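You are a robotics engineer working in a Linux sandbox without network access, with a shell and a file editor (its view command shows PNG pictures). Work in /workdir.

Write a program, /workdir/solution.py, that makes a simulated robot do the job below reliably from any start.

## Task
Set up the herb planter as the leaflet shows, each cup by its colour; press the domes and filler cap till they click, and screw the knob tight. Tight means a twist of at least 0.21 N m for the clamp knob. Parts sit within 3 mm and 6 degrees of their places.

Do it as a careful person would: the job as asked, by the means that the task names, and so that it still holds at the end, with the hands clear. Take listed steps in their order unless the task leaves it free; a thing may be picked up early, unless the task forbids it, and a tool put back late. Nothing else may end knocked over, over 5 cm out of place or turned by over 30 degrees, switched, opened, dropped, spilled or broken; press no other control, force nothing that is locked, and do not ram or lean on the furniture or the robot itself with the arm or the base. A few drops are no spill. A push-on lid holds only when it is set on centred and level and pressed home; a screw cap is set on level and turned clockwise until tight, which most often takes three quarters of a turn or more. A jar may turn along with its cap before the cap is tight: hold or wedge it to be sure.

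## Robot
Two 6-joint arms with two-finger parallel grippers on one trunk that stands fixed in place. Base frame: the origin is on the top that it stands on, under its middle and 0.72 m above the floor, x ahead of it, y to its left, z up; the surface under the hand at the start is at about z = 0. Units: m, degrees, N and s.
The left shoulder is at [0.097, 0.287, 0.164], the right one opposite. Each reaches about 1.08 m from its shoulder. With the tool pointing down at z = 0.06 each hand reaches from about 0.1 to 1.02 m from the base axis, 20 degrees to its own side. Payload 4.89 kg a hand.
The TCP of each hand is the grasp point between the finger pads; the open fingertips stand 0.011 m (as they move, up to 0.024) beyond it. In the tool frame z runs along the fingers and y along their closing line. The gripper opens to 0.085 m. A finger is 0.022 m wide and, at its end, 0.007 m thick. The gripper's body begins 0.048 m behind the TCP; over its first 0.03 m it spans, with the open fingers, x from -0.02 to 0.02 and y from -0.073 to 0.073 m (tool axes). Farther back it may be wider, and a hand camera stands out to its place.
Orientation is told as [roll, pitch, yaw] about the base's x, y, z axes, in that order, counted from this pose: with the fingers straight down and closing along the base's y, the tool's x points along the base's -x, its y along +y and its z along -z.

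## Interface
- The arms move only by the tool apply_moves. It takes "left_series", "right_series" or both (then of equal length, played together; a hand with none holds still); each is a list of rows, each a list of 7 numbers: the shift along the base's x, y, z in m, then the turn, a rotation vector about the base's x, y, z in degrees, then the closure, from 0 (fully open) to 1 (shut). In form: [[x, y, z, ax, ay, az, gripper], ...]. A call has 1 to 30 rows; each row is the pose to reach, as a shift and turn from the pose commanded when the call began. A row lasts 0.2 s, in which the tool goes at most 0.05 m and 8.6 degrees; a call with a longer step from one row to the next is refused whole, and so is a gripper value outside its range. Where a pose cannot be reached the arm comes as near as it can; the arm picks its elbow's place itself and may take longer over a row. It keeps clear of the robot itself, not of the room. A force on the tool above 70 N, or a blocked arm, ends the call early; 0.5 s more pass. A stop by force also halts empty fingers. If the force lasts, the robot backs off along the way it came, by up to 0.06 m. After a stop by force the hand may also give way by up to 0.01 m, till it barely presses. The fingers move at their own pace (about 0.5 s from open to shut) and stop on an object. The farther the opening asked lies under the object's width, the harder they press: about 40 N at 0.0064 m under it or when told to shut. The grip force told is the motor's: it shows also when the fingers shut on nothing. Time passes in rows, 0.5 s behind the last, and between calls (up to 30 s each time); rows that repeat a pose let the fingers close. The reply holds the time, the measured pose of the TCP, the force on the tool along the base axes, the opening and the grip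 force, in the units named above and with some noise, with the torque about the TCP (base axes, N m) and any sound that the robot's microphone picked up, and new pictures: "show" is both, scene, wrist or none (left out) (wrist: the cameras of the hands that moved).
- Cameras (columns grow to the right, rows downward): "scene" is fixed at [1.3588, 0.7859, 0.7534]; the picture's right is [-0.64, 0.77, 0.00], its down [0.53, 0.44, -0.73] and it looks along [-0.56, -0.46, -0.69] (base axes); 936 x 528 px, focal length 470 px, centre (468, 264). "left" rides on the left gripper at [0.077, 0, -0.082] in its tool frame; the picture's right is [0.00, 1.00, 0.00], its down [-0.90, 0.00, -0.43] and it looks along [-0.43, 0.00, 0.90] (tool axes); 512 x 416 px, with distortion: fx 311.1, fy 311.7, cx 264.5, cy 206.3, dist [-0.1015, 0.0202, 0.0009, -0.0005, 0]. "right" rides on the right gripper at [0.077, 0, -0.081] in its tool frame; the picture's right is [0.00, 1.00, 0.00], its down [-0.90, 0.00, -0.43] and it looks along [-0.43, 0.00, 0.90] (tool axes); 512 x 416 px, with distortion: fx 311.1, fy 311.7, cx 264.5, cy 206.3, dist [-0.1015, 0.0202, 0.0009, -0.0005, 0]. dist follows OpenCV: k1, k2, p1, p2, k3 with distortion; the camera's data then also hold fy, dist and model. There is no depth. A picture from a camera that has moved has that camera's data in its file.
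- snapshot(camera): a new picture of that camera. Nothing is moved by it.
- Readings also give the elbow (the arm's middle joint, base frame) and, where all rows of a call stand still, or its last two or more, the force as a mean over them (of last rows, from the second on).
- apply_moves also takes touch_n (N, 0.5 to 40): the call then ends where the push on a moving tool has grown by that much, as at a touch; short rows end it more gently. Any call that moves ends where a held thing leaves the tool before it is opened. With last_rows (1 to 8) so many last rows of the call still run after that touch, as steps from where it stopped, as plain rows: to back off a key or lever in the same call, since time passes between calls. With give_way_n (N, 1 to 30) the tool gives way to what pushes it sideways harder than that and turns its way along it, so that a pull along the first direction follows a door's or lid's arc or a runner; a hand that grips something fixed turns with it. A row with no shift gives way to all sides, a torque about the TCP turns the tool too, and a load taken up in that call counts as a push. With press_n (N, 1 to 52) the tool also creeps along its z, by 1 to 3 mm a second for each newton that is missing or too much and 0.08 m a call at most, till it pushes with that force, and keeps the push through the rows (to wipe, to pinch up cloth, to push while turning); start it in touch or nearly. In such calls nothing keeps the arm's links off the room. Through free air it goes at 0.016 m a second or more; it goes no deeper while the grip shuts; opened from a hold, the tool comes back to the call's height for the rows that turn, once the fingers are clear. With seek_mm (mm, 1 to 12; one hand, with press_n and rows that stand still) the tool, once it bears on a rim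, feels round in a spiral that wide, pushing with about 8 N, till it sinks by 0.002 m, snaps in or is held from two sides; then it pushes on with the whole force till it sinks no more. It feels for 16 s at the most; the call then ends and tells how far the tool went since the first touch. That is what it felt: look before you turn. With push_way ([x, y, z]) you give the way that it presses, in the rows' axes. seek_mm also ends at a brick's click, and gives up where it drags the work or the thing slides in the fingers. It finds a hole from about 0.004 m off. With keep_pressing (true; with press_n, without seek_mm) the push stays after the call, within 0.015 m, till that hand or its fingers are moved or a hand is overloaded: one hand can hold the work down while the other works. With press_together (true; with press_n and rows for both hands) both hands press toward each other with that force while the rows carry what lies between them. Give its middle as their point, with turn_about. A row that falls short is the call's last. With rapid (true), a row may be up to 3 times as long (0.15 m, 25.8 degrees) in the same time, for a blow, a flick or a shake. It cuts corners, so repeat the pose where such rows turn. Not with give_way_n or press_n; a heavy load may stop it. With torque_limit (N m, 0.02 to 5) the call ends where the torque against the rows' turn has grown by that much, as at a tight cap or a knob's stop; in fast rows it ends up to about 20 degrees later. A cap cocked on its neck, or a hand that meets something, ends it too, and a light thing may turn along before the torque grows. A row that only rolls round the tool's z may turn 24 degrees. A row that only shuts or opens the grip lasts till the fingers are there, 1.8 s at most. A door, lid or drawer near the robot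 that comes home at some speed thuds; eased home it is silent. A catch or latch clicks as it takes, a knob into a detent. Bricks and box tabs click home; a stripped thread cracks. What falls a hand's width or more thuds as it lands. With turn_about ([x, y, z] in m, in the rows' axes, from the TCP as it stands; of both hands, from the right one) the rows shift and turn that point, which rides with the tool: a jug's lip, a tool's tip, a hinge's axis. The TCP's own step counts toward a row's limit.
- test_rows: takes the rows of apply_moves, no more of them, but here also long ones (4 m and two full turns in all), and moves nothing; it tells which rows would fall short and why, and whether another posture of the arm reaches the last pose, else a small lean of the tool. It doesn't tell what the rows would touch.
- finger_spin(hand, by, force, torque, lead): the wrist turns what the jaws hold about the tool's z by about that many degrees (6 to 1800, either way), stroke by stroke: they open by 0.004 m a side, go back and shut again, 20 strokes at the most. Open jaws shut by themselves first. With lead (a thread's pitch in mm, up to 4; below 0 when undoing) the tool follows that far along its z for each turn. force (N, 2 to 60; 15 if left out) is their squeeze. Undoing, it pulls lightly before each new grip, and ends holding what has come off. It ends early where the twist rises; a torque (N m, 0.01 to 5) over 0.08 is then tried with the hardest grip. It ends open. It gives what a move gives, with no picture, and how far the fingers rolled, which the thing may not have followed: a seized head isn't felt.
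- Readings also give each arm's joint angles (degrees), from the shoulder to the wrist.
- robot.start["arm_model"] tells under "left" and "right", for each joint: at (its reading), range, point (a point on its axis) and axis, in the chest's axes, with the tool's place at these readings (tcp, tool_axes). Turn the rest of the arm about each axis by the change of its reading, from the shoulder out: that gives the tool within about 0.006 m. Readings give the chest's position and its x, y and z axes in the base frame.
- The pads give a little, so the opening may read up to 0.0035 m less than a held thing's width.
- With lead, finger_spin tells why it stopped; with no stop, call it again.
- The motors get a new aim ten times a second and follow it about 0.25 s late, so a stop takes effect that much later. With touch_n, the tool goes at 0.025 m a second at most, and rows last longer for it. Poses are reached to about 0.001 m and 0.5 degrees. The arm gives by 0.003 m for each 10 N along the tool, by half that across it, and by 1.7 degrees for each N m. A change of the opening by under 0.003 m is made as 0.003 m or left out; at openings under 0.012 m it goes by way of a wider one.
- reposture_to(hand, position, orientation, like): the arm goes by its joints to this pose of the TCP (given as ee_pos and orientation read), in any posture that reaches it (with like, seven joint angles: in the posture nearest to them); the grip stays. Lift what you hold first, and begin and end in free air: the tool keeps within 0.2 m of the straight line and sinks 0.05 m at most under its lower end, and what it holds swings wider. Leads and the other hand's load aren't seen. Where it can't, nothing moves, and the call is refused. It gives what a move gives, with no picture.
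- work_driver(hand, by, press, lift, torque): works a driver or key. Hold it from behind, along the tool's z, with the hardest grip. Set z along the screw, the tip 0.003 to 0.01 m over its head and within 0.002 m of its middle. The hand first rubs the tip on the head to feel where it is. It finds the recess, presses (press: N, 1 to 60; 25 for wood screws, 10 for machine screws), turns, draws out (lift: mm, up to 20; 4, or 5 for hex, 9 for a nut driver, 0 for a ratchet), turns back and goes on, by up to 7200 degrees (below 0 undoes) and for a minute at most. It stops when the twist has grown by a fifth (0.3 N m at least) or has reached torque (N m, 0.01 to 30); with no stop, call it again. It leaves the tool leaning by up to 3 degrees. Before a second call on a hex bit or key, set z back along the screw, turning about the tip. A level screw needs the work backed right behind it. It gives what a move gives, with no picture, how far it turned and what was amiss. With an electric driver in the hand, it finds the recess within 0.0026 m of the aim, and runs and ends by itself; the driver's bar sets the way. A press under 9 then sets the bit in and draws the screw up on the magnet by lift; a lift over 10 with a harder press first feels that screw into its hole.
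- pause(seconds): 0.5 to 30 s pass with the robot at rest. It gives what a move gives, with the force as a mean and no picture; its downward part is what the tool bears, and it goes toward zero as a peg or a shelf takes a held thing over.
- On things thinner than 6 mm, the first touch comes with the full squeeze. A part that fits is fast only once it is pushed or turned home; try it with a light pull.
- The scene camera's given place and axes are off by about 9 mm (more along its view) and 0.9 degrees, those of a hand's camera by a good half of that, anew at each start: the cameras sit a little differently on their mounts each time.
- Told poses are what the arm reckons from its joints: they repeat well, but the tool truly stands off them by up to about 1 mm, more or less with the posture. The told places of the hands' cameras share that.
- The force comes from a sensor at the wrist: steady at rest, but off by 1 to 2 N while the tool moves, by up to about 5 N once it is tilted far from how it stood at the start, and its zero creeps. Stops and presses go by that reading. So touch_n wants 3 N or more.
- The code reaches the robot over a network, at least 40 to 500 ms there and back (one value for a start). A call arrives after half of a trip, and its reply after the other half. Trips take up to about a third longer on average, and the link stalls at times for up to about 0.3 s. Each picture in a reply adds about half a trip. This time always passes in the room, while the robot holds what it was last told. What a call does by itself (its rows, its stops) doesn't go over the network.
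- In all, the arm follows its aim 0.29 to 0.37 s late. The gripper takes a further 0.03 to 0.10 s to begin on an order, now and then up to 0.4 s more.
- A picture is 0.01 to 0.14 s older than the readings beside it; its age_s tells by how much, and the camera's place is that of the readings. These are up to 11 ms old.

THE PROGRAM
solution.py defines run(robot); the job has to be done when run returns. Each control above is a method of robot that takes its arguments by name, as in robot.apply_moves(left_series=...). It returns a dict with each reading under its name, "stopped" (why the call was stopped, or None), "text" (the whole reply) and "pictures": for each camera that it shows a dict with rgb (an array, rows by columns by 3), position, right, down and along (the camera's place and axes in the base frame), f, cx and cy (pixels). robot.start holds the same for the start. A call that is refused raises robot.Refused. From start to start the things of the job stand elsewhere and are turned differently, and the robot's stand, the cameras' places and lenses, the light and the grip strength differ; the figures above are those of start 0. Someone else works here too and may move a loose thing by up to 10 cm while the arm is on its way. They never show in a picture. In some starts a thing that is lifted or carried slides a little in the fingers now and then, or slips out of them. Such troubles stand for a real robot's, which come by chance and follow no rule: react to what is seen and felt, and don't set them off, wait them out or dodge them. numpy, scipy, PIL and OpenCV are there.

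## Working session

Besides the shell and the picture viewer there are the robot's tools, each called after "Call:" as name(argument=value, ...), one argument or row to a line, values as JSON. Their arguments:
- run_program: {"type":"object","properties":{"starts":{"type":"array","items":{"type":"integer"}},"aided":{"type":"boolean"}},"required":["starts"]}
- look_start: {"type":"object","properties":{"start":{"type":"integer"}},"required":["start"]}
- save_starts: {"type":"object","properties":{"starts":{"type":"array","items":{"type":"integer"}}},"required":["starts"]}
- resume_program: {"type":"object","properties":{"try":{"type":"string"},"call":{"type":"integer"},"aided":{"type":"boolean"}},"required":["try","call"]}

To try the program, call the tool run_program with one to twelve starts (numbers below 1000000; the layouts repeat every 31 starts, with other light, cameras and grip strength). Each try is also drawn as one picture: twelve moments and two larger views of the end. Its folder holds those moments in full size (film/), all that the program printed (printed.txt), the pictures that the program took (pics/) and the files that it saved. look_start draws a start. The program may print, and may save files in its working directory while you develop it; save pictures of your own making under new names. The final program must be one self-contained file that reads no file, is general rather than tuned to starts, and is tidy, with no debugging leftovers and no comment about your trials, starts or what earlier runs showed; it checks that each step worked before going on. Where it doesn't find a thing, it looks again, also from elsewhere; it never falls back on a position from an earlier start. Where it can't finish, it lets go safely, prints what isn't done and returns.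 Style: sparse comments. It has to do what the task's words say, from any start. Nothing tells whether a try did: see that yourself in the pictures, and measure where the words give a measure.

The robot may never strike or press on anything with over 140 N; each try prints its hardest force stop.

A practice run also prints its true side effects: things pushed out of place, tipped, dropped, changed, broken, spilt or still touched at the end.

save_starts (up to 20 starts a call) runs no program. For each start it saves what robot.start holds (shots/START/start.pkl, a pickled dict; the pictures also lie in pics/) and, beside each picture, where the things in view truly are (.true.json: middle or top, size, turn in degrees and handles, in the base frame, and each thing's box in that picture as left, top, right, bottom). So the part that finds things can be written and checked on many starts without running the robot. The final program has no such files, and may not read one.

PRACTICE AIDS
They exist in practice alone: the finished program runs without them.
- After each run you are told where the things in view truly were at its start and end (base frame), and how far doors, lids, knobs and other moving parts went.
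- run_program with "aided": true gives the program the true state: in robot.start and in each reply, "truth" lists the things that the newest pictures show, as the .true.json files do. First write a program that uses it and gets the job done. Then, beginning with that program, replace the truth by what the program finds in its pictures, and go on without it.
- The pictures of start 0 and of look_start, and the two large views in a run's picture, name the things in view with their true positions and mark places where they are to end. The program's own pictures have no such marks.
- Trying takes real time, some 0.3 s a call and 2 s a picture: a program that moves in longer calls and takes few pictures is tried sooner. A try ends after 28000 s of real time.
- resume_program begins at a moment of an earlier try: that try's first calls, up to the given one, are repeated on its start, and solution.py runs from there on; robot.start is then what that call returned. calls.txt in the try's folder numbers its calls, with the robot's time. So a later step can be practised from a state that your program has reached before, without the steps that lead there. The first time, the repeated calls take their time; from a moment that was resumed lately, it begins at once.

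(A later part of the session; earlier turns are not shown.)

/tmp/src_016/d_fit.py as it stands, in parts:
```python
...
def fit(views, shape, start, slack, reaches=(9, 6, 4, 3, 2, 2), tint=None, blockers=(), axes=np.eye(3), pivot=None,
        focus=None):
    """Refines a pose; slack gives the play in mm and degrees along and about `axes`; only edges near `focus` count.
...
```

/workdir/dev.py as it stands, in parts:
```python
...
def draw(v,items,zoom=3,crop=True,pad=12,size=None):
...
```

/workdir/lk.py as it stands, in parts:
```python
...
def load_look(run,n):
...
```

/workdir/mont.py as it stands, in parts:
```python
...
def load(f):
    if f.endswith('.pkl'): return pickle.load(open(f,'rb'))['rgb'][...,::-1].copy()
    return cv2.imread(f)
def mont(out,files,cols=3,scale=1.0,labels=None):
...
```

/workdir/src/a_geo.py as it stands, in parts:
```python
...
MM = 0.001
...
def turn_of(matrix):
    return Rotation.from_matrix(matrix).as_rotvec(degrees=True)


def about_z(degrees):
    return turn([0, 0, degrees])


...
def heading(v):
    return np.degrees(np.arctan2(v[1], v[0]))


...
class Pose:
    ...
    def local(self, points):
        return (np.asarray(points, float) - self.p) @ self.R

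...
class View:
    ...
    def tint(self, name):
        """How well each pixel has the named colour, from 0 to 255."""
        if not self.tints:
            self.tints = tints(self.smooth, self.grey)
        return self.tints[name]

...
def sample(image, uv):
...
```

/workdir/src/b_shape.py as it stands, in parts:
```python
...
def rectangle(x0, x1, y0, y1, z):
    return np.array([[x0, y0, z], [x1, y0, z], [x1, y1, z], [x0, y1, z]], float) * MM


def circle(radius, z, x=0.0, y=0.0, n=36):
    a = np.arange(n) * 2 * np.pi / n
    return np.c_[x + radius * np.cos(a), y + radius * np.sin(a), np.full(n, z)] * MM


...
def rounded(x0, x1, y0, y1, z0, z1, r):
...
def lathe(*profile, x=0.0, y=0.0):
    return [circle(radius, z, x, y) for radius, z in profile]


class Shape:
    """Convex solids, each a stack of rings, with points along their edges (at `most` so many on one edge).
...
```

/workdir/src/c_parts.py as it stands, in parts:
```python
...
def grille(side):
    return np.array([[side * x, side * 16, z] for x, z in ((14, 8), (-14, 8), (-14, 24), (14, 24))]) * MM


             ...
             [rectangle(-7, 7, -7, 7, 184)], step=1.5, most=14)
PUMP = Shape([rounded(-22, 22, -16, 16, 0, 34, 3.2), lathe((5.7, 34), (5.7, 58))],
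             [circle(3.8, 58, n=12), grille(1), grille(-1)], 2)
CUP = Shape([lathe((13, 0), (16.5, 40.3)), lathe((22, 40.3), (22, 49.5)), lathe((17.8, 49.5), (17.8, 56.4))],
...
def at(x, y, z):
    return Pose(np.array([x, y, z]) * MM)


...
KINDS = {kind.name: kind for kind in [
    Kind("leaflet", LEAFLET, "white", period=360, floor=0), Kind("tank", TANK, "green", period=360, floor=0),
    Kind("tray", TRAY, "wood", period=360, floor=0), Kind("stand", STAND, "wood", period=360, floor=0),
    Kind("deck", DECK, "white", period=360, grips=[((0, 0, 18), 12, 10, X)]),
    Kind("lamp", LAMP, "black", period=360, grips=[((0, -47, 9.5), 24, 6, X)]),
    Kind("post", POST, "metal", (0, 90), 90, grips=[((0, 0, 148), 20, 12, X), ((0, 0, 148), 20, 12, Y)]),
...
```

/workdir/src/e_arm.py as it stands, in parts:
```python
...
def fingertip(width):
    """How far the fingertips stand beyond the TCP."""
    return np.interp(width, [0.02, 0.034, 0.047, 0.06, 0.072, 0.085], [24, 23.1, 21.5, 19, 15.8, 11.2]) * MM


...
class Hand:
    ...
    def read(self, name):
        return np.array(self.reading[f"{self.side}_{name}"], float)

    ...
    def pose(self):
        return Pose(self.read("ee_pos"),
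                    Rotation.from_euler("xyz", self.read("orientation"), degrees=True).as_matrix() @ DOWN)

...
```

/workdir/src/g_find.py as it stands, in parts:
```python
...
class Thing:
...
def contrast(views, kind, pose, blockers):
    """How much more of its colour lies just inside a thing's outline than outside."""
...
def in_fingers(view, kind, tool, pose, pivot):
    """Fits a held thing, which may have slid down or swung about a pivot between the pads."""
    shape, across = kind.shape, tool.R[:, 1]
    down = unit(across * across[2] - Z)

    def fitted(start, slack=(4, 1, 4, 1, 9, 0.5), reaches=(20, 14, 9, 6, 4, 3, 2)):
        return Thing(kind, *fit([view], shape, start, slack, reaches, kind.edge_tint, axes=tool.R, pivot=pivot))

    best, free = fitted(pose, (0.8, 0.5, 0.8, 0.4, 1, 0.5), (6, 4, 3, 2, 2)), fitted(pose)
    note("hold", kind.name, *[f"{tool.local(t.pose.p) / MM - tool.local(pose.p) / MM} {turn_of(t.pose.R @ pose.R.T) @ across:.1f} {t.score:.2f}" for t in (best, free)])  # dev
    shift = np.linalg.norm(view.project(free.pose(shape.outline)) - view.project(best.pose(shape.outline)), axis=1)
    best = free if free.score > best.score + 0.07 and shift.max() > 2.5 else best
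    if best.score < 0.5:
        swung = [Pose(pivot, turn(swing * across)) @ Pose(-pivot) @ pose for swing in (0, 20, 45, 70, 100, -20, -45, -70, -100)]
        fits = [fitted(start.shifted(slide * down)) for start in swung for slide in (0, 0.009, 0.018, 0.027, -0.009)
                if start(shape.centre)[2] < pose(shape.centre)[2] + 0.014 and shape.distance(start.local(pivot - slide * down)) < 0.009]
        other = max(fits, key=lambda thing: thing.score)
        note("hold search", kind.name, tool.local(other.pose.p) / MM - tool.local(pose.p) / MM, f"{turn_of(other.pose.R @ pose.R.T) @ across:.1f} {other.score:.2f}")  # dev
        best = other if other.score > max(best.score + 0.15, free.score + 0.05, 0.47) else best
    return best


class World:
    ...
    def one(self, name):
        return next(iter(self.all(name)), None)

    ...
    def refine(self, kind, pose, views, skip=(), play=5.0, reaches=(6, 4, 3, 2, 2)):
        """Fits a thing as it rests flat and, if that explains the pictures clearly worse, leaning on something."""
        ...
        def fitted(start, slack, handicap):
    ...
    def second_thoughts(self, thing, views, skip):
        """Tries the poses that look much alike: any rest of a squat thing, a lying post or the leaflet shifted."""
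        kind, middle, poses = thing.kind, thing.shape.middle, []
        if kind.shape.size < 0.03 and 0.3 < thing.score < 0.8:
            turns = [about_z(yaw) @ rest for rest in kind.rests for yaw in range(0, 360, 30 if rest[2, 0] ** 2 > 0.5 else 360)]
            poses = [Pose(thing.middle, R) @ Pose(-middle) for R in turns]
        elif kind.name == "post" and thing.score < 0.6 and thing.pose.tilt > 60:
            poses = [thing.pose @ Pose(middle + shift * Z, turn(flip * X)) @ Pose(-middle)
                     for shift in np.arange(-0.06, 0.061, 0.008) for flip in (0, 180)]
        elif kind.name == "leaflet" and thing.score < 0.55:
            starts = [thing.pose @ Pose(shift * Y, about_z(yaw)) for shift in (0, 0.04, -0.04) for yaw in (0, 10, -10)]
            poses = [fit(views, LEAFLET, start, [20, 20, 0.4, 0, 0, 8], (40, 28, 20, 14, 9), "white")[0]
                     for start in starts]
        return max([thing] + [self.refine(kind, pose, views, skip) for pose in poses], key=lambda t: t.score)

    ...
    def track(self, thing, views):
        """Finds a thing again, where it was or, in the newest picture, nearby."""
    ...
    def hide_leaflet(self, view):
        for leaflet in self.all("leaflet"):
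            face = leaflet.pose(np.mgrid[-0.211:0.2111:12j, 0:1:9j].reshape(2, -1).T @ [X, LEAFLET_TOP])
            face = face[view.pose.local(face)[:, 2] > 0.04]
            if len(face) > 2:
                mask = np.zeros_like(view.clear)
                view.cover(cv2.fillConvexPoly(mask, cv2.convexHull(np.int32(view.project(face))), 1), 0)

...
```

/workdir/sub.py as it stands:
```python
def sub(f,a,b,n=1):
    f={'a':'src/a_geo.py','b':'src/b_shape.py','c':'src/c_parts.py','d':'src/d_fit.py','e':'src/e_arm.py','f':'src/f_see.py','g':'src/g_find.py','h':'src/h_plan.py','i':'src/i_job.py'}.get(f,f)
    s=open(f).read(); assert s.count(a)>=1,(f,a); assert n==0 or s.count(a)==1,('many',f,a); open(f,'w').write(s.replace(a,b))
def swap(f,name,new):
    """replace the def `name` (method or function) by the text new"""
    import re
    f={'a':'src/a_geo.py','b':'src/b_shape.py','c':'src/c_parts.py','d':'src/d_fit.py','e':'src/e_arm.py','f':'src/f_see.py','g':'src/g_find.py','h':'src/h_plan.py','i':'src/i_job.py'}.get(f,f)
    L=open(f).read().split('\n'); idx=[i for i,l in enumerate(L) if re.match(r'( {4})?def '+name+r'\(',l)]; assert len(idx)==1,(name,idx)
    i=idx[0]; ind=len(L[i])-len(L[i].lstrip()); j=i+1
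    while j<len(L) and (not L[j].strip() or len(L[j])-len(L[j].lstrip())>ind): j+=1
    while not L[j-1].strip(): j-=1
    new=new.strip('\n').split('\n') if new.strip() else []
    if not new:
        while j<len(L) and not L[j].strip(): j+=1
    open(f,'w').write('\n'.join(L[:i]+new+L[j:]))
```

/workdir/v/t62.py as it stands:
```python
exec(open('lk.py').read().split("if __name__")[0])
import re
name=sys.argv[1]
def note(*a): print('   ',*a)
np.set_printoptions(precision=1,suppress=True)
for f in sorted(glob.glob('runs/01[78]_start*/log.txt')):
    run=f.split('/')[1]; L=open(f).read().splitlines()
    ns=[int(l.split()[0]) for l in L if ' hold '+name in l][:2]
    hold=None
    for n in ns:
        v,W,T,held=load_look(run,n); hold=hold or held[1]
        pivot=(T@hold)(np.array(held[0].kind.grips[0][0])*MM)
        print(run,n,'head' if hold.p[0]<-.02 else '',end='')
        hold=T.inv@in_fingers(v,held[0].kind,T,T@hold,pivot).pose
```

View /workdir/v/m.png

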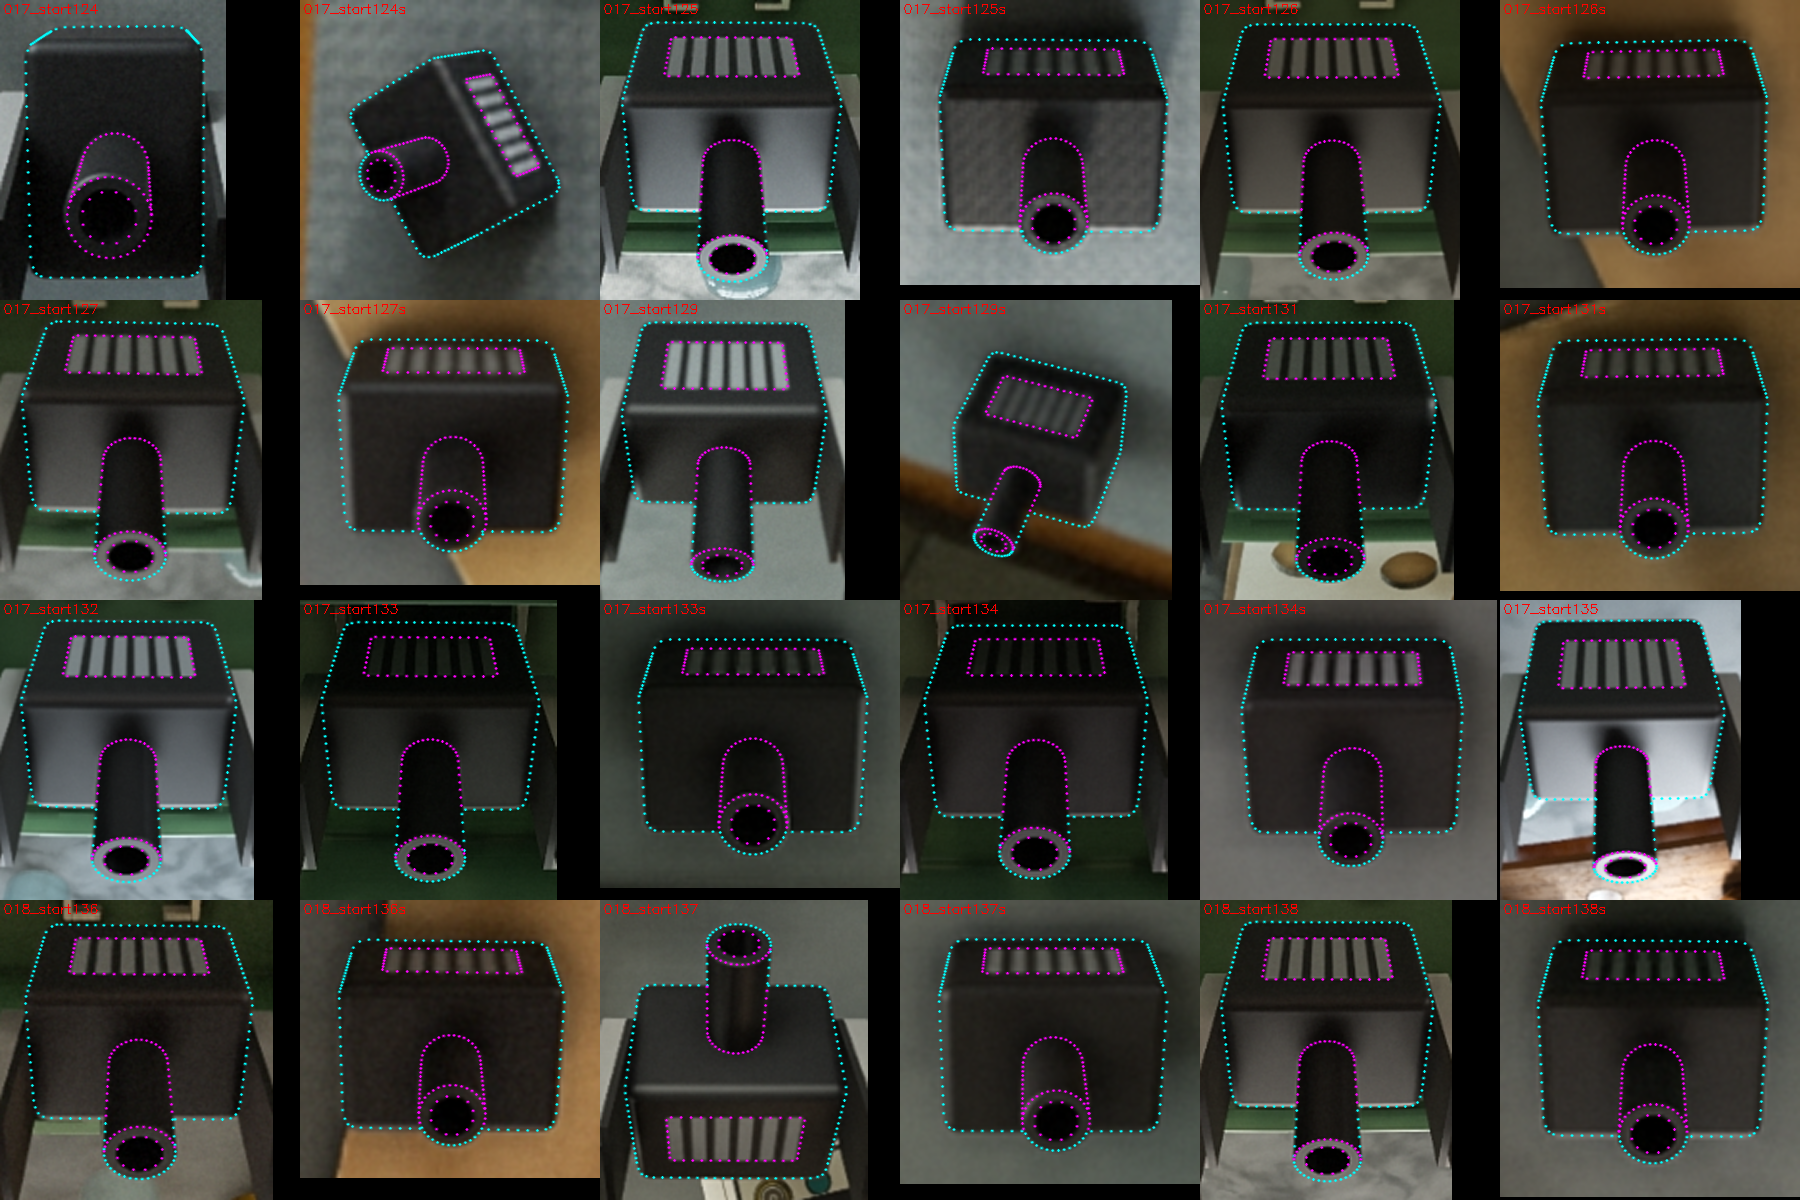

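```bash
cd /workdir && python - <<'E'
from sub import *
sub('c','''    return np.array([[side * x, side * 16, z] for x, z in ((14, 8), (-14, 8), (-14, 24), (14, 24))]) * MM''',
'''    return rectangle(-13.7, 13.7, 10.7, 27, 16.2)[:, [0, 2, 1]] * [-side, side, 1]''')
sub('c','''PUMP = Shape([rounded(-22, 22, -16, 16, 0, 34, 3.2), lathe((5.7, 34), (5.7, 58))],
             [circle(3.8, 58, n=12), grille(1), grille(-1)], 2)''','''PUMP = Shape([rounded(-21.9, 21.9, -15.9, 15.9, 0, 34, 2.9), lathe((5.8, 34), (5.8, 58))],
             [circle(3.9, 58, n=12), grille(1), grille(-1)], 2)''')
sub('g','''slack=(4, 1, 4, 1, 9, 0.5)''','''slack=(4, 1, 4, 2, 9, 1)''')
sub('g','''    best = free if free.score > best.score + 0.07 and shift.max() > 2.5 else best
''','''    rise = free.pose(pose.local(pivot))[2] - pivot[2]
    best = free if free.score > best.score + 0.07 + 30 * max(rise - MM, 0) and shift.max() > 2.5 else best
''')
E
cat > v/t64.py <<'E'
exec(open('lk.py').read().split("if __name__")[0])
def note(*a): print('   ',*a)
np.set_printoptions(precision=1,suppress=True)
print(np.unique(PUMP.first[len(PUMP.outward):].round(2),axis=0), PUMP.points[-1],PUMP.first[-1])
for run,ns in [('018_start140',(32,34)),('018_start140',(49,51)),('018_start140',(147,149)),('018_start143',(32,34)),('018_start143',(46,48))]:
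    views=[]; W0=None
    for n in ns:
        v,W,T,held=load_look(run,n); W0=W0 or W; W0.hide_leaflet(v); views.append(v); t=W0.one('pump'); b=t.middle
        print(run,n,W0.track(t,views),(t.middle-b)/MM,round(t.pose.tilt),round(t.score,2))
E
python v/t64.py; python v/t62.py pump
```

```text
[[ 0. -1.  0.]
 [ 0.  0.  1.]
 [ 0.  1.  0.]] [-0. -0.  0.] [ 0. -1.  0.]
018_start140 32 True [-1.1  0.3 -0.5] 10 0.51
018_start140 34 True [ 0.5 -0.6  0.5] 11 0.52
    track pump 0.39 [(array([  3. ,   4.5, -20.8]), 90, 0.41)]
018_start140 49 True [-1.3 -4.1 -8. ] 0 0.39
    track pump 0.40 [(array([-10.8,  27.1,  -7.1]), 90, 0.36)]
018_start140 51 True [ 0.9 -0.7 -0.1] 0 0.4
    track pump 0.25 [(array([-7.1, 15.9, 24. ]), 0, 0.41)]
018_start140 147 True [-7.1 15.9 24. ] 0 0.41
    track pump 0.27 [(array([  7.1, -29.1, -12.9]), 90, 0.7)]
018_start140 149 True [  7.1 -29.1 -12.9] 90 0.7
    track pump 0.49 [(array([0. , 0.4, 0.4]), 11, 0.51)]
018_start143 32 True [ 0.   0.3 -0. ] 10 0.49
018_start143 34 True [ 0.2  0.  -0. ] 11 0.59
    track pump 0.39 [(array([-4.6,  1.7, -7.6]), 90, 0.37)]
018_start143 46 True [-0.2 -0.3 -0.5] 0 0.39
    track pump 0.46 [(array([3.4, 0.1, 0. ]), 0, 0.35)]
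018_start143 48 True [-0.1  0.1  0. ] 0 0.46
017_start124 58     hold pump [ 0.3  0.1 -0.3] 0.1 0.66 [ 0.8  0.1 -1.2] -0.4 0.73
017_start124 72     hold pump [ 0.  -0.1 -0. ] 0.0 0.26 [-0.8 -0.1 -0.6] -0.4 0.29
    hold search pump [31.8  0.4 10.5] 76.0 0.51
017_start125 41     hold pump [ 0.3  0.  -0.3] 0.4 0.70 [ 0.9  0.2 -1.3] 0.0 0.73
017_start125 44     hold pump [ 0.  -0.  -0.2] 0.0 0.69 [ 0.2  0.  -0.8] -0.5 0.74
017_start126 40     hold pump [-0.1  0.1 -0.4] 0.2 0.75 [ 0.2  0.1 -1.2] -0.3 0.79
017_start126 43     hold pump [ 0.1 -0.1 -0.2] 0.0 0.71 [ 4.9 -0.1  1.8] 6.7 0.43
017_start127 40     hold pump [-0.2 -0.2 -0. ] -0.1 0.65 [-0.3  0.  -0.2] -0.4 0.70
017_start127 43     hold pump [-0.1  0.1 -0.1] -0.1 0.68 [-0.1  0.2 -0.4] -0.4 0.70
017_start128 40     hold pump [-0.5  0.1 -0.3] -0.1 0.77 [-0.6  0.2 -0.4] -0.2 0.78
017_start128 43     hold pump [ 0.   0.1 -0. ] -0.0 0.74 [ 0.1  0.1 -0.2] -0.1 0.74
017_start129 64     hold pump [-0.7  0.3  0.4] -0.3 0.73 [-1.   0.3  0.9] -0.1 0.77
017_start129 78     hold pump [-0.  0. -0.] 0.0 0.26 [-5.1 -0.  -0.2] -7.7 0.50
    hold search pump [-8.2  0.7  6.3] -5.8 0.66
017_start130 41     hold pump [-0.2  0.5 -0.2] -0.1 0.68 [-0.1  0.6 -0.4] -0.4 0.71
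017_start130 44     hold pump [0.  0.1 0.1] -0.1 0.77 [ 3.2 -0.2  0.4] 3.2 0.52
017_start131 40     hold pump [-0.3  0.2  0. ] 0.0 0.76 [-0.4  0.1  0.4] 0.5 0.78
017_start131 43     hold pump [-0.2 -0.1 -0.2] 0.0 0.66 [-0.1 -0.2 -0.5] -0.3 0.67
017_start132 40     hold pump [ 0.   0.  -0.3] 0.1 0.73 [ 0.4  0.3 -0.6] 0.2 0.74
017_start132 43     hold pump [ 0.1  0.1 -0.1] -0.1 0.75 [ 0.4  0.1 -0.2] 0.0 0.71
017_start133 40     hold pump [ 0.1  0.1 -0.2] 0.1 0.78 [ 0.3  0.1 -0.8] -0.3 0.79
017_start133 43     hold pump [0.2 0.1 0. ] -0.0 0.76 [ 0.4  0.1 -0.2] -0.1 0.76
017_start134 49     hold pump [-0.2  0.2 -0.1] -0.1 0.78 [-0.1  0.2 -0.3] -0.2 0.74
017_start134 52     hold pump [-0.1  0.  -0.2] -0.1 0.80 [ 0.  -0.  -0.5] -0.4 0.80
017_start135 41     hold pump [-0.8 -0.  -0.2] -0.1 0.75 [-0.9 -0.1  0.1] 0.2 0.76
017_start135 55     hold pump [ 0.2  0.  -0. ] -0.0 0.41 [-1.7  0.3  1.7] -5.6 0.73
018_start136 40     hold pump [-0.1  0.4 -0. ] -0.1 0.72 [0.9 0.5 0.3] 1.3 0.68
018_start136 43     hold pump [ 0.   0.1 -0.2] 0.1 0.72 [ 0.2  0.1 -0.7] -0.2 0.72
018_start137 57 head    hold pump [0.3 0.2 0.6] 0.5 0.81 [0.4 0.2 0.7] 1.0 0.82
018_start137 71 head    hold pump [-0.5  0.  -0.3] -0.1 0.16 [-0.4  0.   0.8] 3.1 0.26
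    hold search pump [ 3.  -0.4  7.7] 21.8 0.69
018_start138 40     hold pump [-0.4  0.3 -0.5] 0.1 0.73 [-0.2  0.5 -1. ] -0.3 0.77
018_start138 43     hold pump [-0.   0.2 -0. ] -0.1 0.77 [-1.2  0.4  0.2] -1.1 0.66
018_start139 40     hold pump [-0.  -0.1  0.1] 0.0 0.78 [-0.2  0.1  0.4] 0.2 0.81
018_start139 43     hold pump [-0.  -0.1 -0. ] 0.2 0.74 [ 4.6 -0.1  2.1] 7.1 0.45
018_start140 40     hold pump [ 0.2 -0.1  0.1] 0.1 0.39 [ 1.8 -0.2  1.8] 4.1 0.39
    hold search pump [-18.1   0.1 -14.8] -45.4 0.57
018_start140 43     hold pump [ 0. -0.  0.] -0.0 0.32 [-0.6 -0.1  0.2] -1.0 0.35
    hold search pump [ 6.5 -0.1  4.7] 18.9 0.41
018_start141 40     hold pump [ 0.   0.1 -0.1] 0.1 0.64 [0.6 0.7 0.3] 1.2 0.69
018_start141 43     hold pump [0.2 0.3 0.1] 0.0 0.72 [0.2 0.5 0. ] 0.0 0.75
018_start142 42     hold pump [ 0.1  0.2 -0.3] 0.1 0.55 [ 3.  -0.2 -2.9] -0.2 0.75
018_start142 56     hold pump [0.2 0.  0.1] 0.0 0.22 [ 0.7 -0.1  0.4] 0.4 0.28
    hold search pump [ 4.9 -0.  -7.7] 21.3 0.52
018_start143 40     hold pump [0.  0.2 0. ] 0.2 0.71 [0.  0.5 0.1] 0.4 0.76
018_start143 54     hold pump [-0.   0.1  0.1] -0.1 0.28 [1.4 0.2 2.3] 1.8 0.41
    hold search pump [-2.1  0.5  8.3] -5.3 0.57
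018_start144 40     hold pump [-0. -0.  0.] -0.1 0.40 [-3.1  0.3 -0.6] -3.1 0.68
018_start144 54     hold pump [ 0.   0.2 -0. ] 0.0 0.29 [-0.4  0.1  0.6] -1.3 0.29
    hold search pump [-12.6   0.4 -16.4] -102.5 0.48
018_start155 58     hold pump [ 0.1  0.1 -0.1] 0.1 0.64 [ 0.3  0.5 -0.3] 0.1 0.68
018_start155 72     hold pump [ 0. -0.  0.] 0.0 0.30 [-0.6 -0.  -1.5] -0.8 0.33
    hold search pump [-15.1   0.2 -28.4] -100.8 0.43
018_start160 58     hold pump [-0.4  0.1  0.2] -0.3 0.75 [-0.6  0.1  0.6] -0.1 0.76
018_start160 72     hold pump [-0.3 -0.  -0.1] -0.1 0.12 [-1.  -0.  -0.1] -0.8 0.16
    hold search pump [-17.4   0.1  15.1] -44.3 0.37
018_start191 61     hold pump [-0.   0.1  0.1] 0.0 0.82 [-0.1  0.1  0.3] 0.2 0.83
018_start191 75     hold pump [0.1 0.2 0.1] -0.1 0.27 [-3.7  0.4 -0.4] -7.6 0.81
```

```bash
cd /workdir && cat src/a_geo.py | sed -n 95,190p; cat > v/t65.py <<'E'
exec(open('lk.py').read().split("if __name__")[0])
np.set_printoptions(precision=2,suppress=True)
K=KINDS['pump']; ims=[];lab=[]
for run,ns in [('018_start140',(49,)),('018_start140',(49,51)),('018_start140',(147,)),('018_start143',(46,)),('018_start143',(46,48))]:
    L=[load_look(run,n) for n in ns]; views=[l[0] for l in L]; W=L[0][1]; t=W.one('pump')
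    base=W.refine(K,t.pose,views,[t],reaches=(9,6,4,3,2,2))
    c=base.pose([0,0,.017]); opts=[]
    for k,rest in enumerate(K.rests):
        o=[]
        for yaw in range(0,360,90 if ns[0]!=147 else 30):
            R=about_z(base.pose.yaw*0+heading(base.pose.R[:,0] if abs(base.pose.R[2,0])<.5 else base.pose.R[:,1])+yaw)@rest
            o.append(W.refine(K,Pose(c,R)@at(0,0,-17),views,[t],reaches=(9,6,4,3,2,2)))
        opts.append(max(o,key=lambda t:t.score))
    for x in opts:
        e=fit(views,PUMP,x.pose,[.1]*6,(2,),'black')[1]; cc=contrast(views,K,x.pose,[])
        ims.append(draw(views[-1],[(PUMP,x.pose)],size=300)); lab.append(f'{ns} {x.score:.2f} e{e:.2f} c{cc:.2f}')
mont('v/m.png',ims,6,1,lab)
E
python v/t65.py
```

```text
    def axis(self):
        return self.R[:, 2]

    @property
    def yaw(self):
        return heading(self.R[:, 0])

    @property
    def tilt(self):
        return angle_between(self.axis, Z)


class View:
    """A picture with its camera; `mount` corrects the camera's told pose, `grey` is the table's colour."""

    def __init__(self, picture, mount=None, grey=None):
        u, _, vt = np.linalg.svd(np.array([picture["right"], picture["down"], picture["along"]], float).T)
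        self.told = Pose(picture["position"], u @ vt)
        self.pose, self.grey, self.tints = self.told @ (mount or Pose()), grey, {}
        self.focal = np.array([picture["f"], picture.get("fy", picture["f"])], float)
        self.centre = np.array([picture["cx"], picture["cy"]], float)
        self.dist = np.array(picture.get("dist", np.zeros(5)), float)
        self.rgb = np.ascontiguousarray(np.asarray(picture["rgb"], np.uint8)[..., :3])
        self.smooth = cv2.GaussianBlur(self.rgb.astype(np.float32), (0, 0), 0.6)
        self.clear = np.pad(np.ones(np.array(self.rgb.shape[:2]) - 4, np.uint8), 2)

    def cover(self, mask, margin):
        self.clear[cv2.dilate(mask.astype(np.uint8), np.ones((2 * margin + 1,) * 2)) > 0] = 0

    def tint(self, name):
        """How well each pixel has the named colour, from 0 to 255."""
        if not self.tints:
            self.tints = tints(self.smooth, self.grey)
        return self.tints[name]

    def excess(self, name, inside, outside):
        """How much more of a colour some pixels have than others, from -1 to 1; glass is cooler or brighter."""
        def more(tint):
            return sample(self.tint(tint), inside) / 255 - sample(self.tint(tint), outside) / 255

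        return np.clip(10 * np.maximum(more("cool"), more("light")), -1, 1) if name == "glass" else more(name)

    def shows(self, points):
        return (sample(self.clear, self.project(points)) > 0) & (self.pose.local(points)[..., 2] > 0.03)

    def pixels(self, local):
        depth = np.maximum(local[..., 2], 1e-3)
        x, y = local[..., 0] / depth, local[..., 1] / depth
        k1, k2, p1, p2, k3 = self.dist
        r = np.minimum(x * x + y * y, 3.0)
        gain = 1 + r * (k1 + r * (k2 + r * k3))
        uv = np.stack([x * gain + 2 * p1 * x * y + p2 * (r + 2 * x * x),
                       y * gain + p1 * (r + 2 * y * y) + 2 * p2 * x * y], -1)
        return np.clip(uv * self.focal + self.centre, -3000, 3000)

    def project(self, points):
        return self.pixels(self.pose.local(points))

    def rays(self, uv):
        uv = np.asarray(uv, float)
        matrix = np.diag([*self.focal, 1.0])
        matrix[:2, 2] = self.centre
        flat = cv2.undistortPointsIter(uv.reshape(-1, 1, 2), matrix, self.dist, None, None, (3, 20, 1e-7))
        flat = flat.reshape(-1, 2)
        return (np.c_[flat, np.ones(len(flat))] @ self.pose.R.T).reshape(uv.shape[:-1] + (3,))


def sample(image, uv):
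    flat = np.asarray(uv, np.float32).reshape(-1, 2)
    n = len(flat)
    grid = np.zeros((n // 1024 + 1, 1024, 2), np.float32)
    grid.reshape(-1, 2)[:n] = flat
    out = cv2.remap(image, grid, None, cv2.INTER_LINEAR, borderValue=0)
    return out.reshape((-1,) + image.shape[2:])[:n].reshape(np.shape(uv)[:-1] + image.shape[2:])


def band(values, low, high, soft):
    return np.clip(np.minimum(values - low, high - values) / soft + 0.5, 0, 1)


def tints(rgb, grey):
    r, g, b = np.moveaxis((rgb + 4) / np.float32(grey), -1, 0)
    total = r + g + b
    x, y = (r - (g + b) / 2) / total, 0.866 * (g - b) / total
    hue, strength, light = np.degrees(np.arctan2(y, x)), np.hypot(x, y), np.log(total / 3)
    maps = {name: band(np.abs(wrap(hue - middle)), -99, half, 0.6 * half) * band(strength, low, high, 0.3 * low + 0.02)
            * band(light, dim, bright, 0.25) for name, (middle, half, low, high, dim, bright) in TINTS.items()}
    maps["table"] = band(strength, -1, 0.035, 0.02) * band(light, -0.55, 0.35, 0.2)
    maps["black"] = band(strength, -1, 0.12, 0.05) * band(light, -9, -0.5, 0.3)
    maps["white"] = band(strength, -1, 0.09, 0.04) * band(light, 0.3, 9, 0.2)
    maps["metal"] = band(strength, -1, 0.14, 0.05) * band(x, 0.02, 1, 0.02) * band(light, -0.3, 9, 0.3)
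    maps["glass"] = band(strength, -1, 0.09, 0.04) * band(y, -0.03, 0.032, 0.015) * np.maximum(
        band(x - 0.03 * light, -1, -0.02, 0.02) * band(light, -0.15, 9, 0.2), 0.8 * band(light, 0.25, 9, 0.25))
    maps["cool"], maps["light"] = np.clip((0.24 - x) / 0.4, 0, 1), np.clip(light / 4 + 0.6, 0, 1)
    maps["brown"] *= band(light + 0.07 * (hue - 21), -9, -0.3, 0.3)
    return {name: np.uint8(255 * m) for name, m in maps.items()}
```

View /workdir/v/m.png

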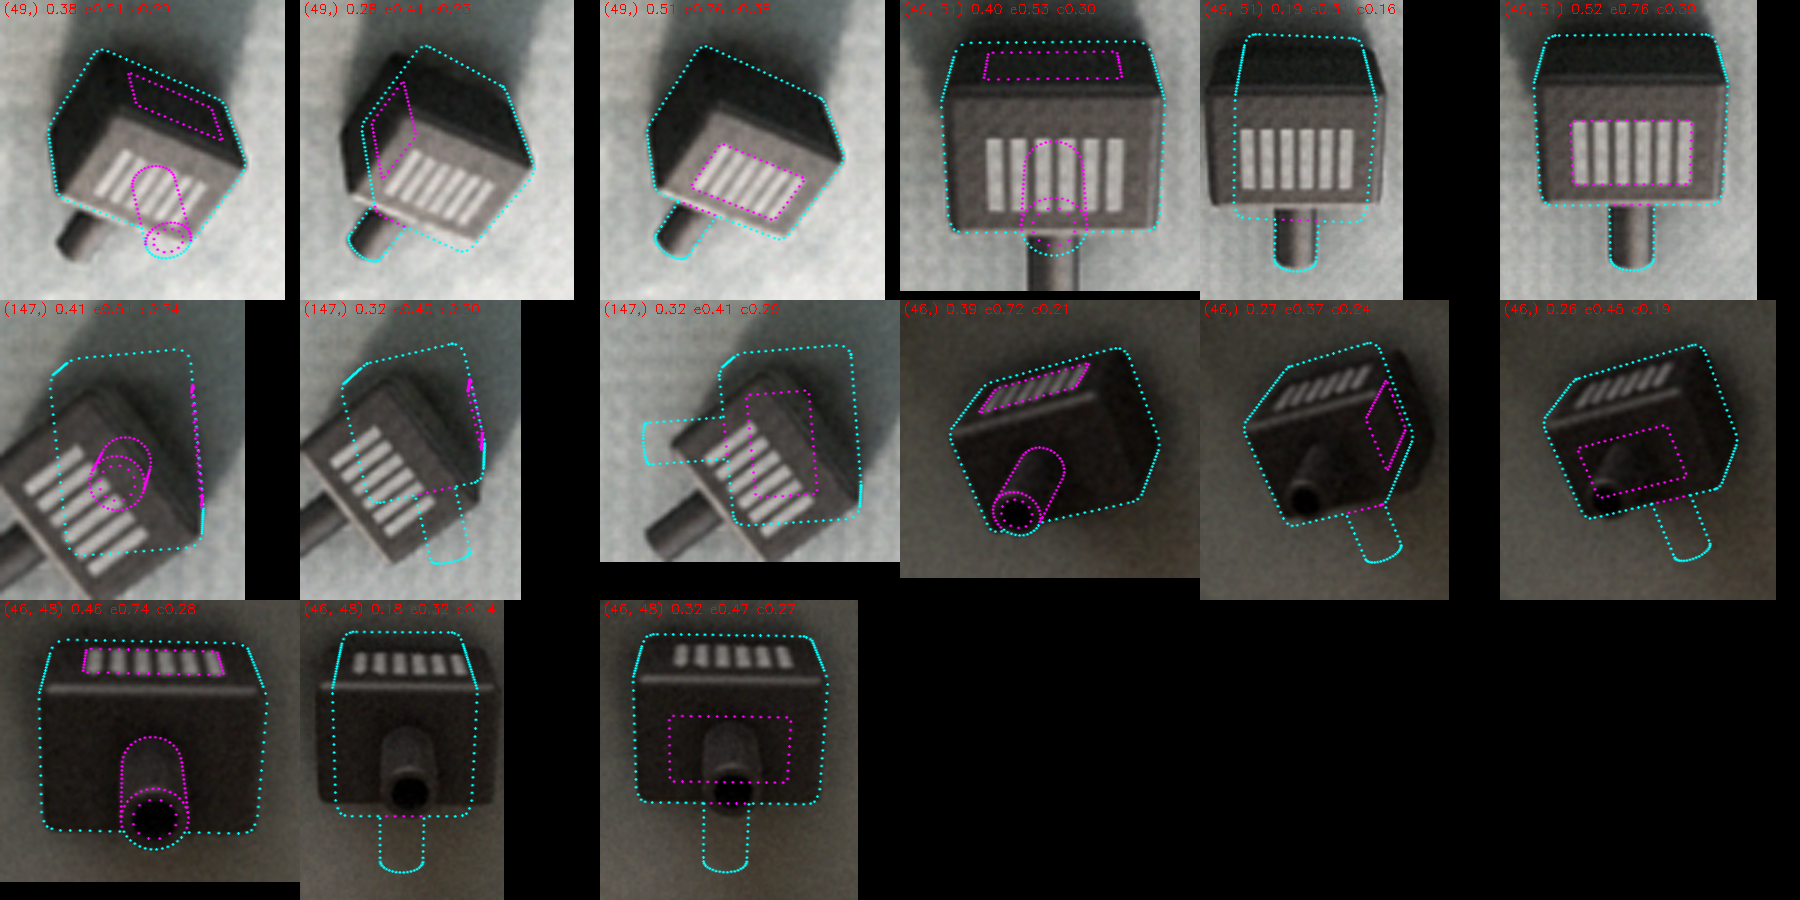

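```bash
cd /workdir && python - <<'E'
from sub import *
sub('a','''        """How much more of a colour some pixels have than others, from -1 to 1; glass is cooler or brighter."""
        def more(tint):
            return sample(self.tint(tint), inside) / 255 - sample(self.tint(tint), outside) / 255

        return''','''        """How much more of a colour some pixels have than others, from -1 to 1."""
        def more(tint):
            return sample(self.tint(tint), inside) / 255 - sample(self.tint(tint), outside) / 255

        if name == "black":
            return np.maximum(more(name), np.clip(-3.5 * more("light"), -1, 1) * sample(self.tint(name), inside) / 255)
        return''')
sub('g','''        elif kind.name == "post" and thing.score < 0.6''','''        elif kind.name == "pump" and 0.25 < thing.score < 0.7:
            body, level = 0.017 * Z, thing.pose.R[:, np.abs(thing.pose.R[2, :2]).argmin()]
            poses = [Pose(thing.pose(body), about_z(heading(level) + yaw) @ rest) @ Pose(-body)
                     for rest in kind.rests for yaw in range(0, 360, 90)]
        elif kind.name == "post" and thing.score < 0.6''')
sub('g','''any rest of a squat thing, a lying post''','''any rest of a squat thing or the pump, a lying post''')
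sub('g','''    best, free = fitted(pose, (0.8, 0.5, 0.8, 0.4, 1, 0.5), (6, 4, 3, 2, 2)), fitted(pose)
''','''    best = fitted(pose, (0.8, 0.5, 0.8, 0.4, 1, 0.5), (6, 4, 3, 2, 2))
    free = max(fitted(pose), fitted(pose, (3, 1, 3, 4, 4, 2), (8, 6, 4, 3, 2, 2)), key=lambda thing: thing.score)
''')
sub('g','''slack=(4, 1, 4, 2, 9, 1)''','''slack=(4, 1, 4, 1, 9, 0.5)''')
E
cat > v/t66.py <<'E'
# replay every hold look; print where the outcome moves the part by >1.5mm or differs from the log
exec(open('lk.py').read().split("if __name__")[0])
import re
np.set_printoptions(precision=1,suppress=True)
msgs=[]
def note(*a): msgs.append(' '.join(map(str,a)))
only=sys.argv[2].split(',') if len(sys.argv)>2 else None
tot={}
for f in sorted(glob.glob(f'runs/{sys.argv[1]}/log.txt')):
    run=f.split('/')[1]; L=open(f).read().splitlines()
    for l in L:
        w=l.split()
        if len(w)>3 and w[2]=='hold' and w[3]!='search' and (not only or w[3] in only):
            n=int(w[0]); v,W,T,held=load_look(run,n); t,hold=held; msgs.clear()
            pivot=T.p+T.axis*(fingertip(pickle.load(open(f'runs/{run}/looks/{n:03d}.pkl','rb'))['w'])-t.kind.grips[0][2]*MM)
            r=in_fingers(v,t.kind,T,T@hold,pivot); d=np.linalg.norm(r.pose(t.shape.outline)-(T@hold)(t.shape.outline),axis=1).max()/MM
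            tot.setdefault(t.name,[]).append(r.score)
            if d>2.2 or r.score<.4: print(run[-7:],n,t.name,f'moved {d:.1f} rot {turn_of(r.pose.R@(T@hold).R.T)@T.R} {r.score:.2f} |',' '.join(w[4:]))
print({k:(len(v),round(float(np.median(v)),2)) for k,v in tot.items()})
E
python v/t64.py; time python v/t66.py '01[78]_*' pump,lamp,post,deck,knob
```

```text
[[ 0. -1.  0.]
 [ 0.  0.  1.]
 [ 0.  1.  0.]] [-0. -0.  0.] [ 0. -1.  0.]
018_start140 32 True [-0.6 -0.5 -0.3] 11 0.64
018_start140 34 True [0.2 0.2 0. ] 12 0.69
018_start140 49 True [  0.2 -17.4 -20.8] 90 0.61
018_start140 51 True [-0.2 -0.   0. ] 90 0.61
    track pump 0.44 [(array([-7.1, 15.9, 24. ]), 0, 0.42)]
018_start140 147 True [-3.9  6.4 24.1] 4 0.44
    track pump 0.38 [(array([  3.9, -19.6, -12.9]), 90, 0.74)]
018_start140 149 True [  3.9 -19.6 -12.9] 90 0.74
018_start143 32 True [0.2 0.3 0.2] 11 0.54
018_start143 34 True [-0.  -0.  -0.1] 11 0.62
018_start143 46 True [-0.2 -0.3 -0.5] 0 0.64
018_start143 48 True [-0.1  0.1  0. ] 0 0.67
tart125 594 lamp moved 6.3 rot [ 0.1 -1.9  0. ] 0.74 | [-1.3 0. -1.6] -0.7 0.56 [-3.6 -0.1 -0.1] -2.0 0.60
tart129 96 deck moved 4.7 rot [-0.2  0.5  0.1] 0.62 | [ 0.7 -0. 0.1] -0.0 0.33 [0.4 0.2 3.6] 0.5 0.62
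tart129 584 lamp moved 4.4 rot [ 0.4 -2.2 -0. ] 0.79 | [ 0.1 -0. 0. ] -0.0 0.53 [-0.6 0.4 3.3] -2.2 0.60
tart129 587 lamp moved 5.1 rot [ 0.2 -2.3  0.2] 0.74 | [ 0.4 -0.1 0.1] 0.2 0.51 [-0.5 0.3 4.3] -2.6 0.65
tart134 67 deck moved 4.4 rot [-0.1 -0.1  0. ] 0.70 | [0.9 0.1 0.1] 0.1 0.44 [0.5 0.2 4.1] -0.1 0.70
tart136 113 lamp moved 3.6 rot [-1.1  0.  -0.4] 0.81 | [-0.4 0. 0.1] 0.0 0.56 [ 1.2 0.3 -2.6] -0.0 0.64
tart136 116 lamp moved 2.4 rot [-0.5 -0.1 -0.1] 0.79 | [0.1 0. 0. ] -0.0 0.65 [ 0.1 0. -2.4] -1.6 0.81
tart136 194 lamp moved 2.2 rot [-0.3  0.2  0. ] 0.71 | [-0.1 -0. 0.1] -0.1 0.79 [-0.1 -0.1 0.2] -0.1 0.79
tart136 261 lamp moved 2.2 rot [-0.4  0.1 -0. ] 0.70 | [ 0.1 -0. -0.1] -0.1 0.80 [ 0.1 -0. -0.2] -0.2 0.80
tart136 264 lamp moved 2.6 rot [-0.6  0.5 -0.1] 0.69 | [0. 0. 0.2] -0.0 0.79 [-0. 0. 0.4] 0.0 0.80
tart136 341 lamp moved 4.1 rot [-0.2  1.9 -0. ] 0.75 | [-0.1 -0. -0.2] 0.2 0.74 [-0. -0. 2.3] 2.0 0.64
tart136 358 lamp moved 3.6 rot [-0.9 -0.  -0.2] 0.79 | [-0.3 -0.1 -0.1] -0.0 0.71 [ 1.5 0.1 -5.2] -1.6 0.74
tart140 40 pump moved 2.6 rot [3.1 0.1 0.2] 0.61 | [ 0.1 -0. 0.1] 0.1 0.34 [2.2 0.2 0.6] 2.2 0.38
tart140 43 pump moved 0.1 rot [ 0.  -0.1 -0. ] 0.29 | [ 0. -0. 0.] -0.1 0.33 [-0.7 -0.1 0.6] -1.0 0.32
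tart140 57 pump moved 0.2 rot [0. 0. 0.] 0.39 | [ 0.1 -0.1 -0. ] 0.0 0.43 [ 0.9 -0.2 -0.4] 2.9 0.50
tart140 60 pump moved 36.0 rot [  0.1 -31.   -0.1] 0.61 | [ 0. -0. 0.1] 0.0 0.40 [-0.9 -0. 1.2] 0.5 0.46
tart140 138 pump moved 19.2 rot [-0.1 21.5  0. ] 0.60 | [-0.1 -0.1 -0. ] 0.1 0.44 [ 0.2 -0.2 -0.8] 0.6 0.46
tart142 42 pump moved 4.3 rot [-0.  -0.3 -0.2] 0.74 | [-0. 0.2 -0.3] 0.1 0.53 [ 3. -0.2 -2.9] -0.6 0.73
tart143 54 pump moved 2.5 rot [-0.   0.5  0. ] 0.61 | [-0.1 0.2 -0. ] -0.0 0.32 [1.6 0.6 1.3] 1.5 0.53
tart143 57 pump moved 2.8 rot [-0.1 -1.7  0. ] 0.66 | [ 0.1 -0.1 0.1] 0.0 0.43 [ 1.9 -0. -0.4] 1.1 0.46
tart143 126 pump moved 2.4 rot [-0.1 -1.3 -0. ] 0.74 | [0.1 0.2 0.2] -0.1 0.54 [-0.8 0.5 1.6] -1.7 0.74
tart143 248 knob moved 0.6 rot [ 0.  0. -0.] 0.40 | [0.5 0.1 0.4] 0.0 0.40 [0.6 0.7 0.8] 0.1 0.74
tart144 40 pump moved 3.4 rot [-0.4 -2.9  0.1] 0.68 | [ 0. -0. 0.] -0.1 0.38 [-3.2 0.3 -0.5] -3.3 0.64
tart144 99 knob moved 0.1 rot [ 0.  0. -0.] 0.35 | [0. 0.1 0. ] 0.0 0.35 [-0.7 0.6 0.6] -0.4 0.58
tart160 112 knob moved 2.5 rot [ 0.   3.4 -0. ] 0.79 | [-0.1 0. -0. ] 0.0 0.50 [-0.7 0.2 0.9] 3.4 0.79
tart191 117 knob moved 2.4 rot [ 0.   4.1 -0. ] 0.75 | [-0. -0. 0.1] 0.0 0.46 [ 0.1 -0.1 1.1] 4.2 0.76
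{'pump': (69, 0.73), 'deck': (54, 0.66), 'knob': (64, 0.67), 'post': (24, 0.75), 'lamp': (55, 0.8)}
real	0m27.493s
user	0m25.986s
sys	0m1.397s
```

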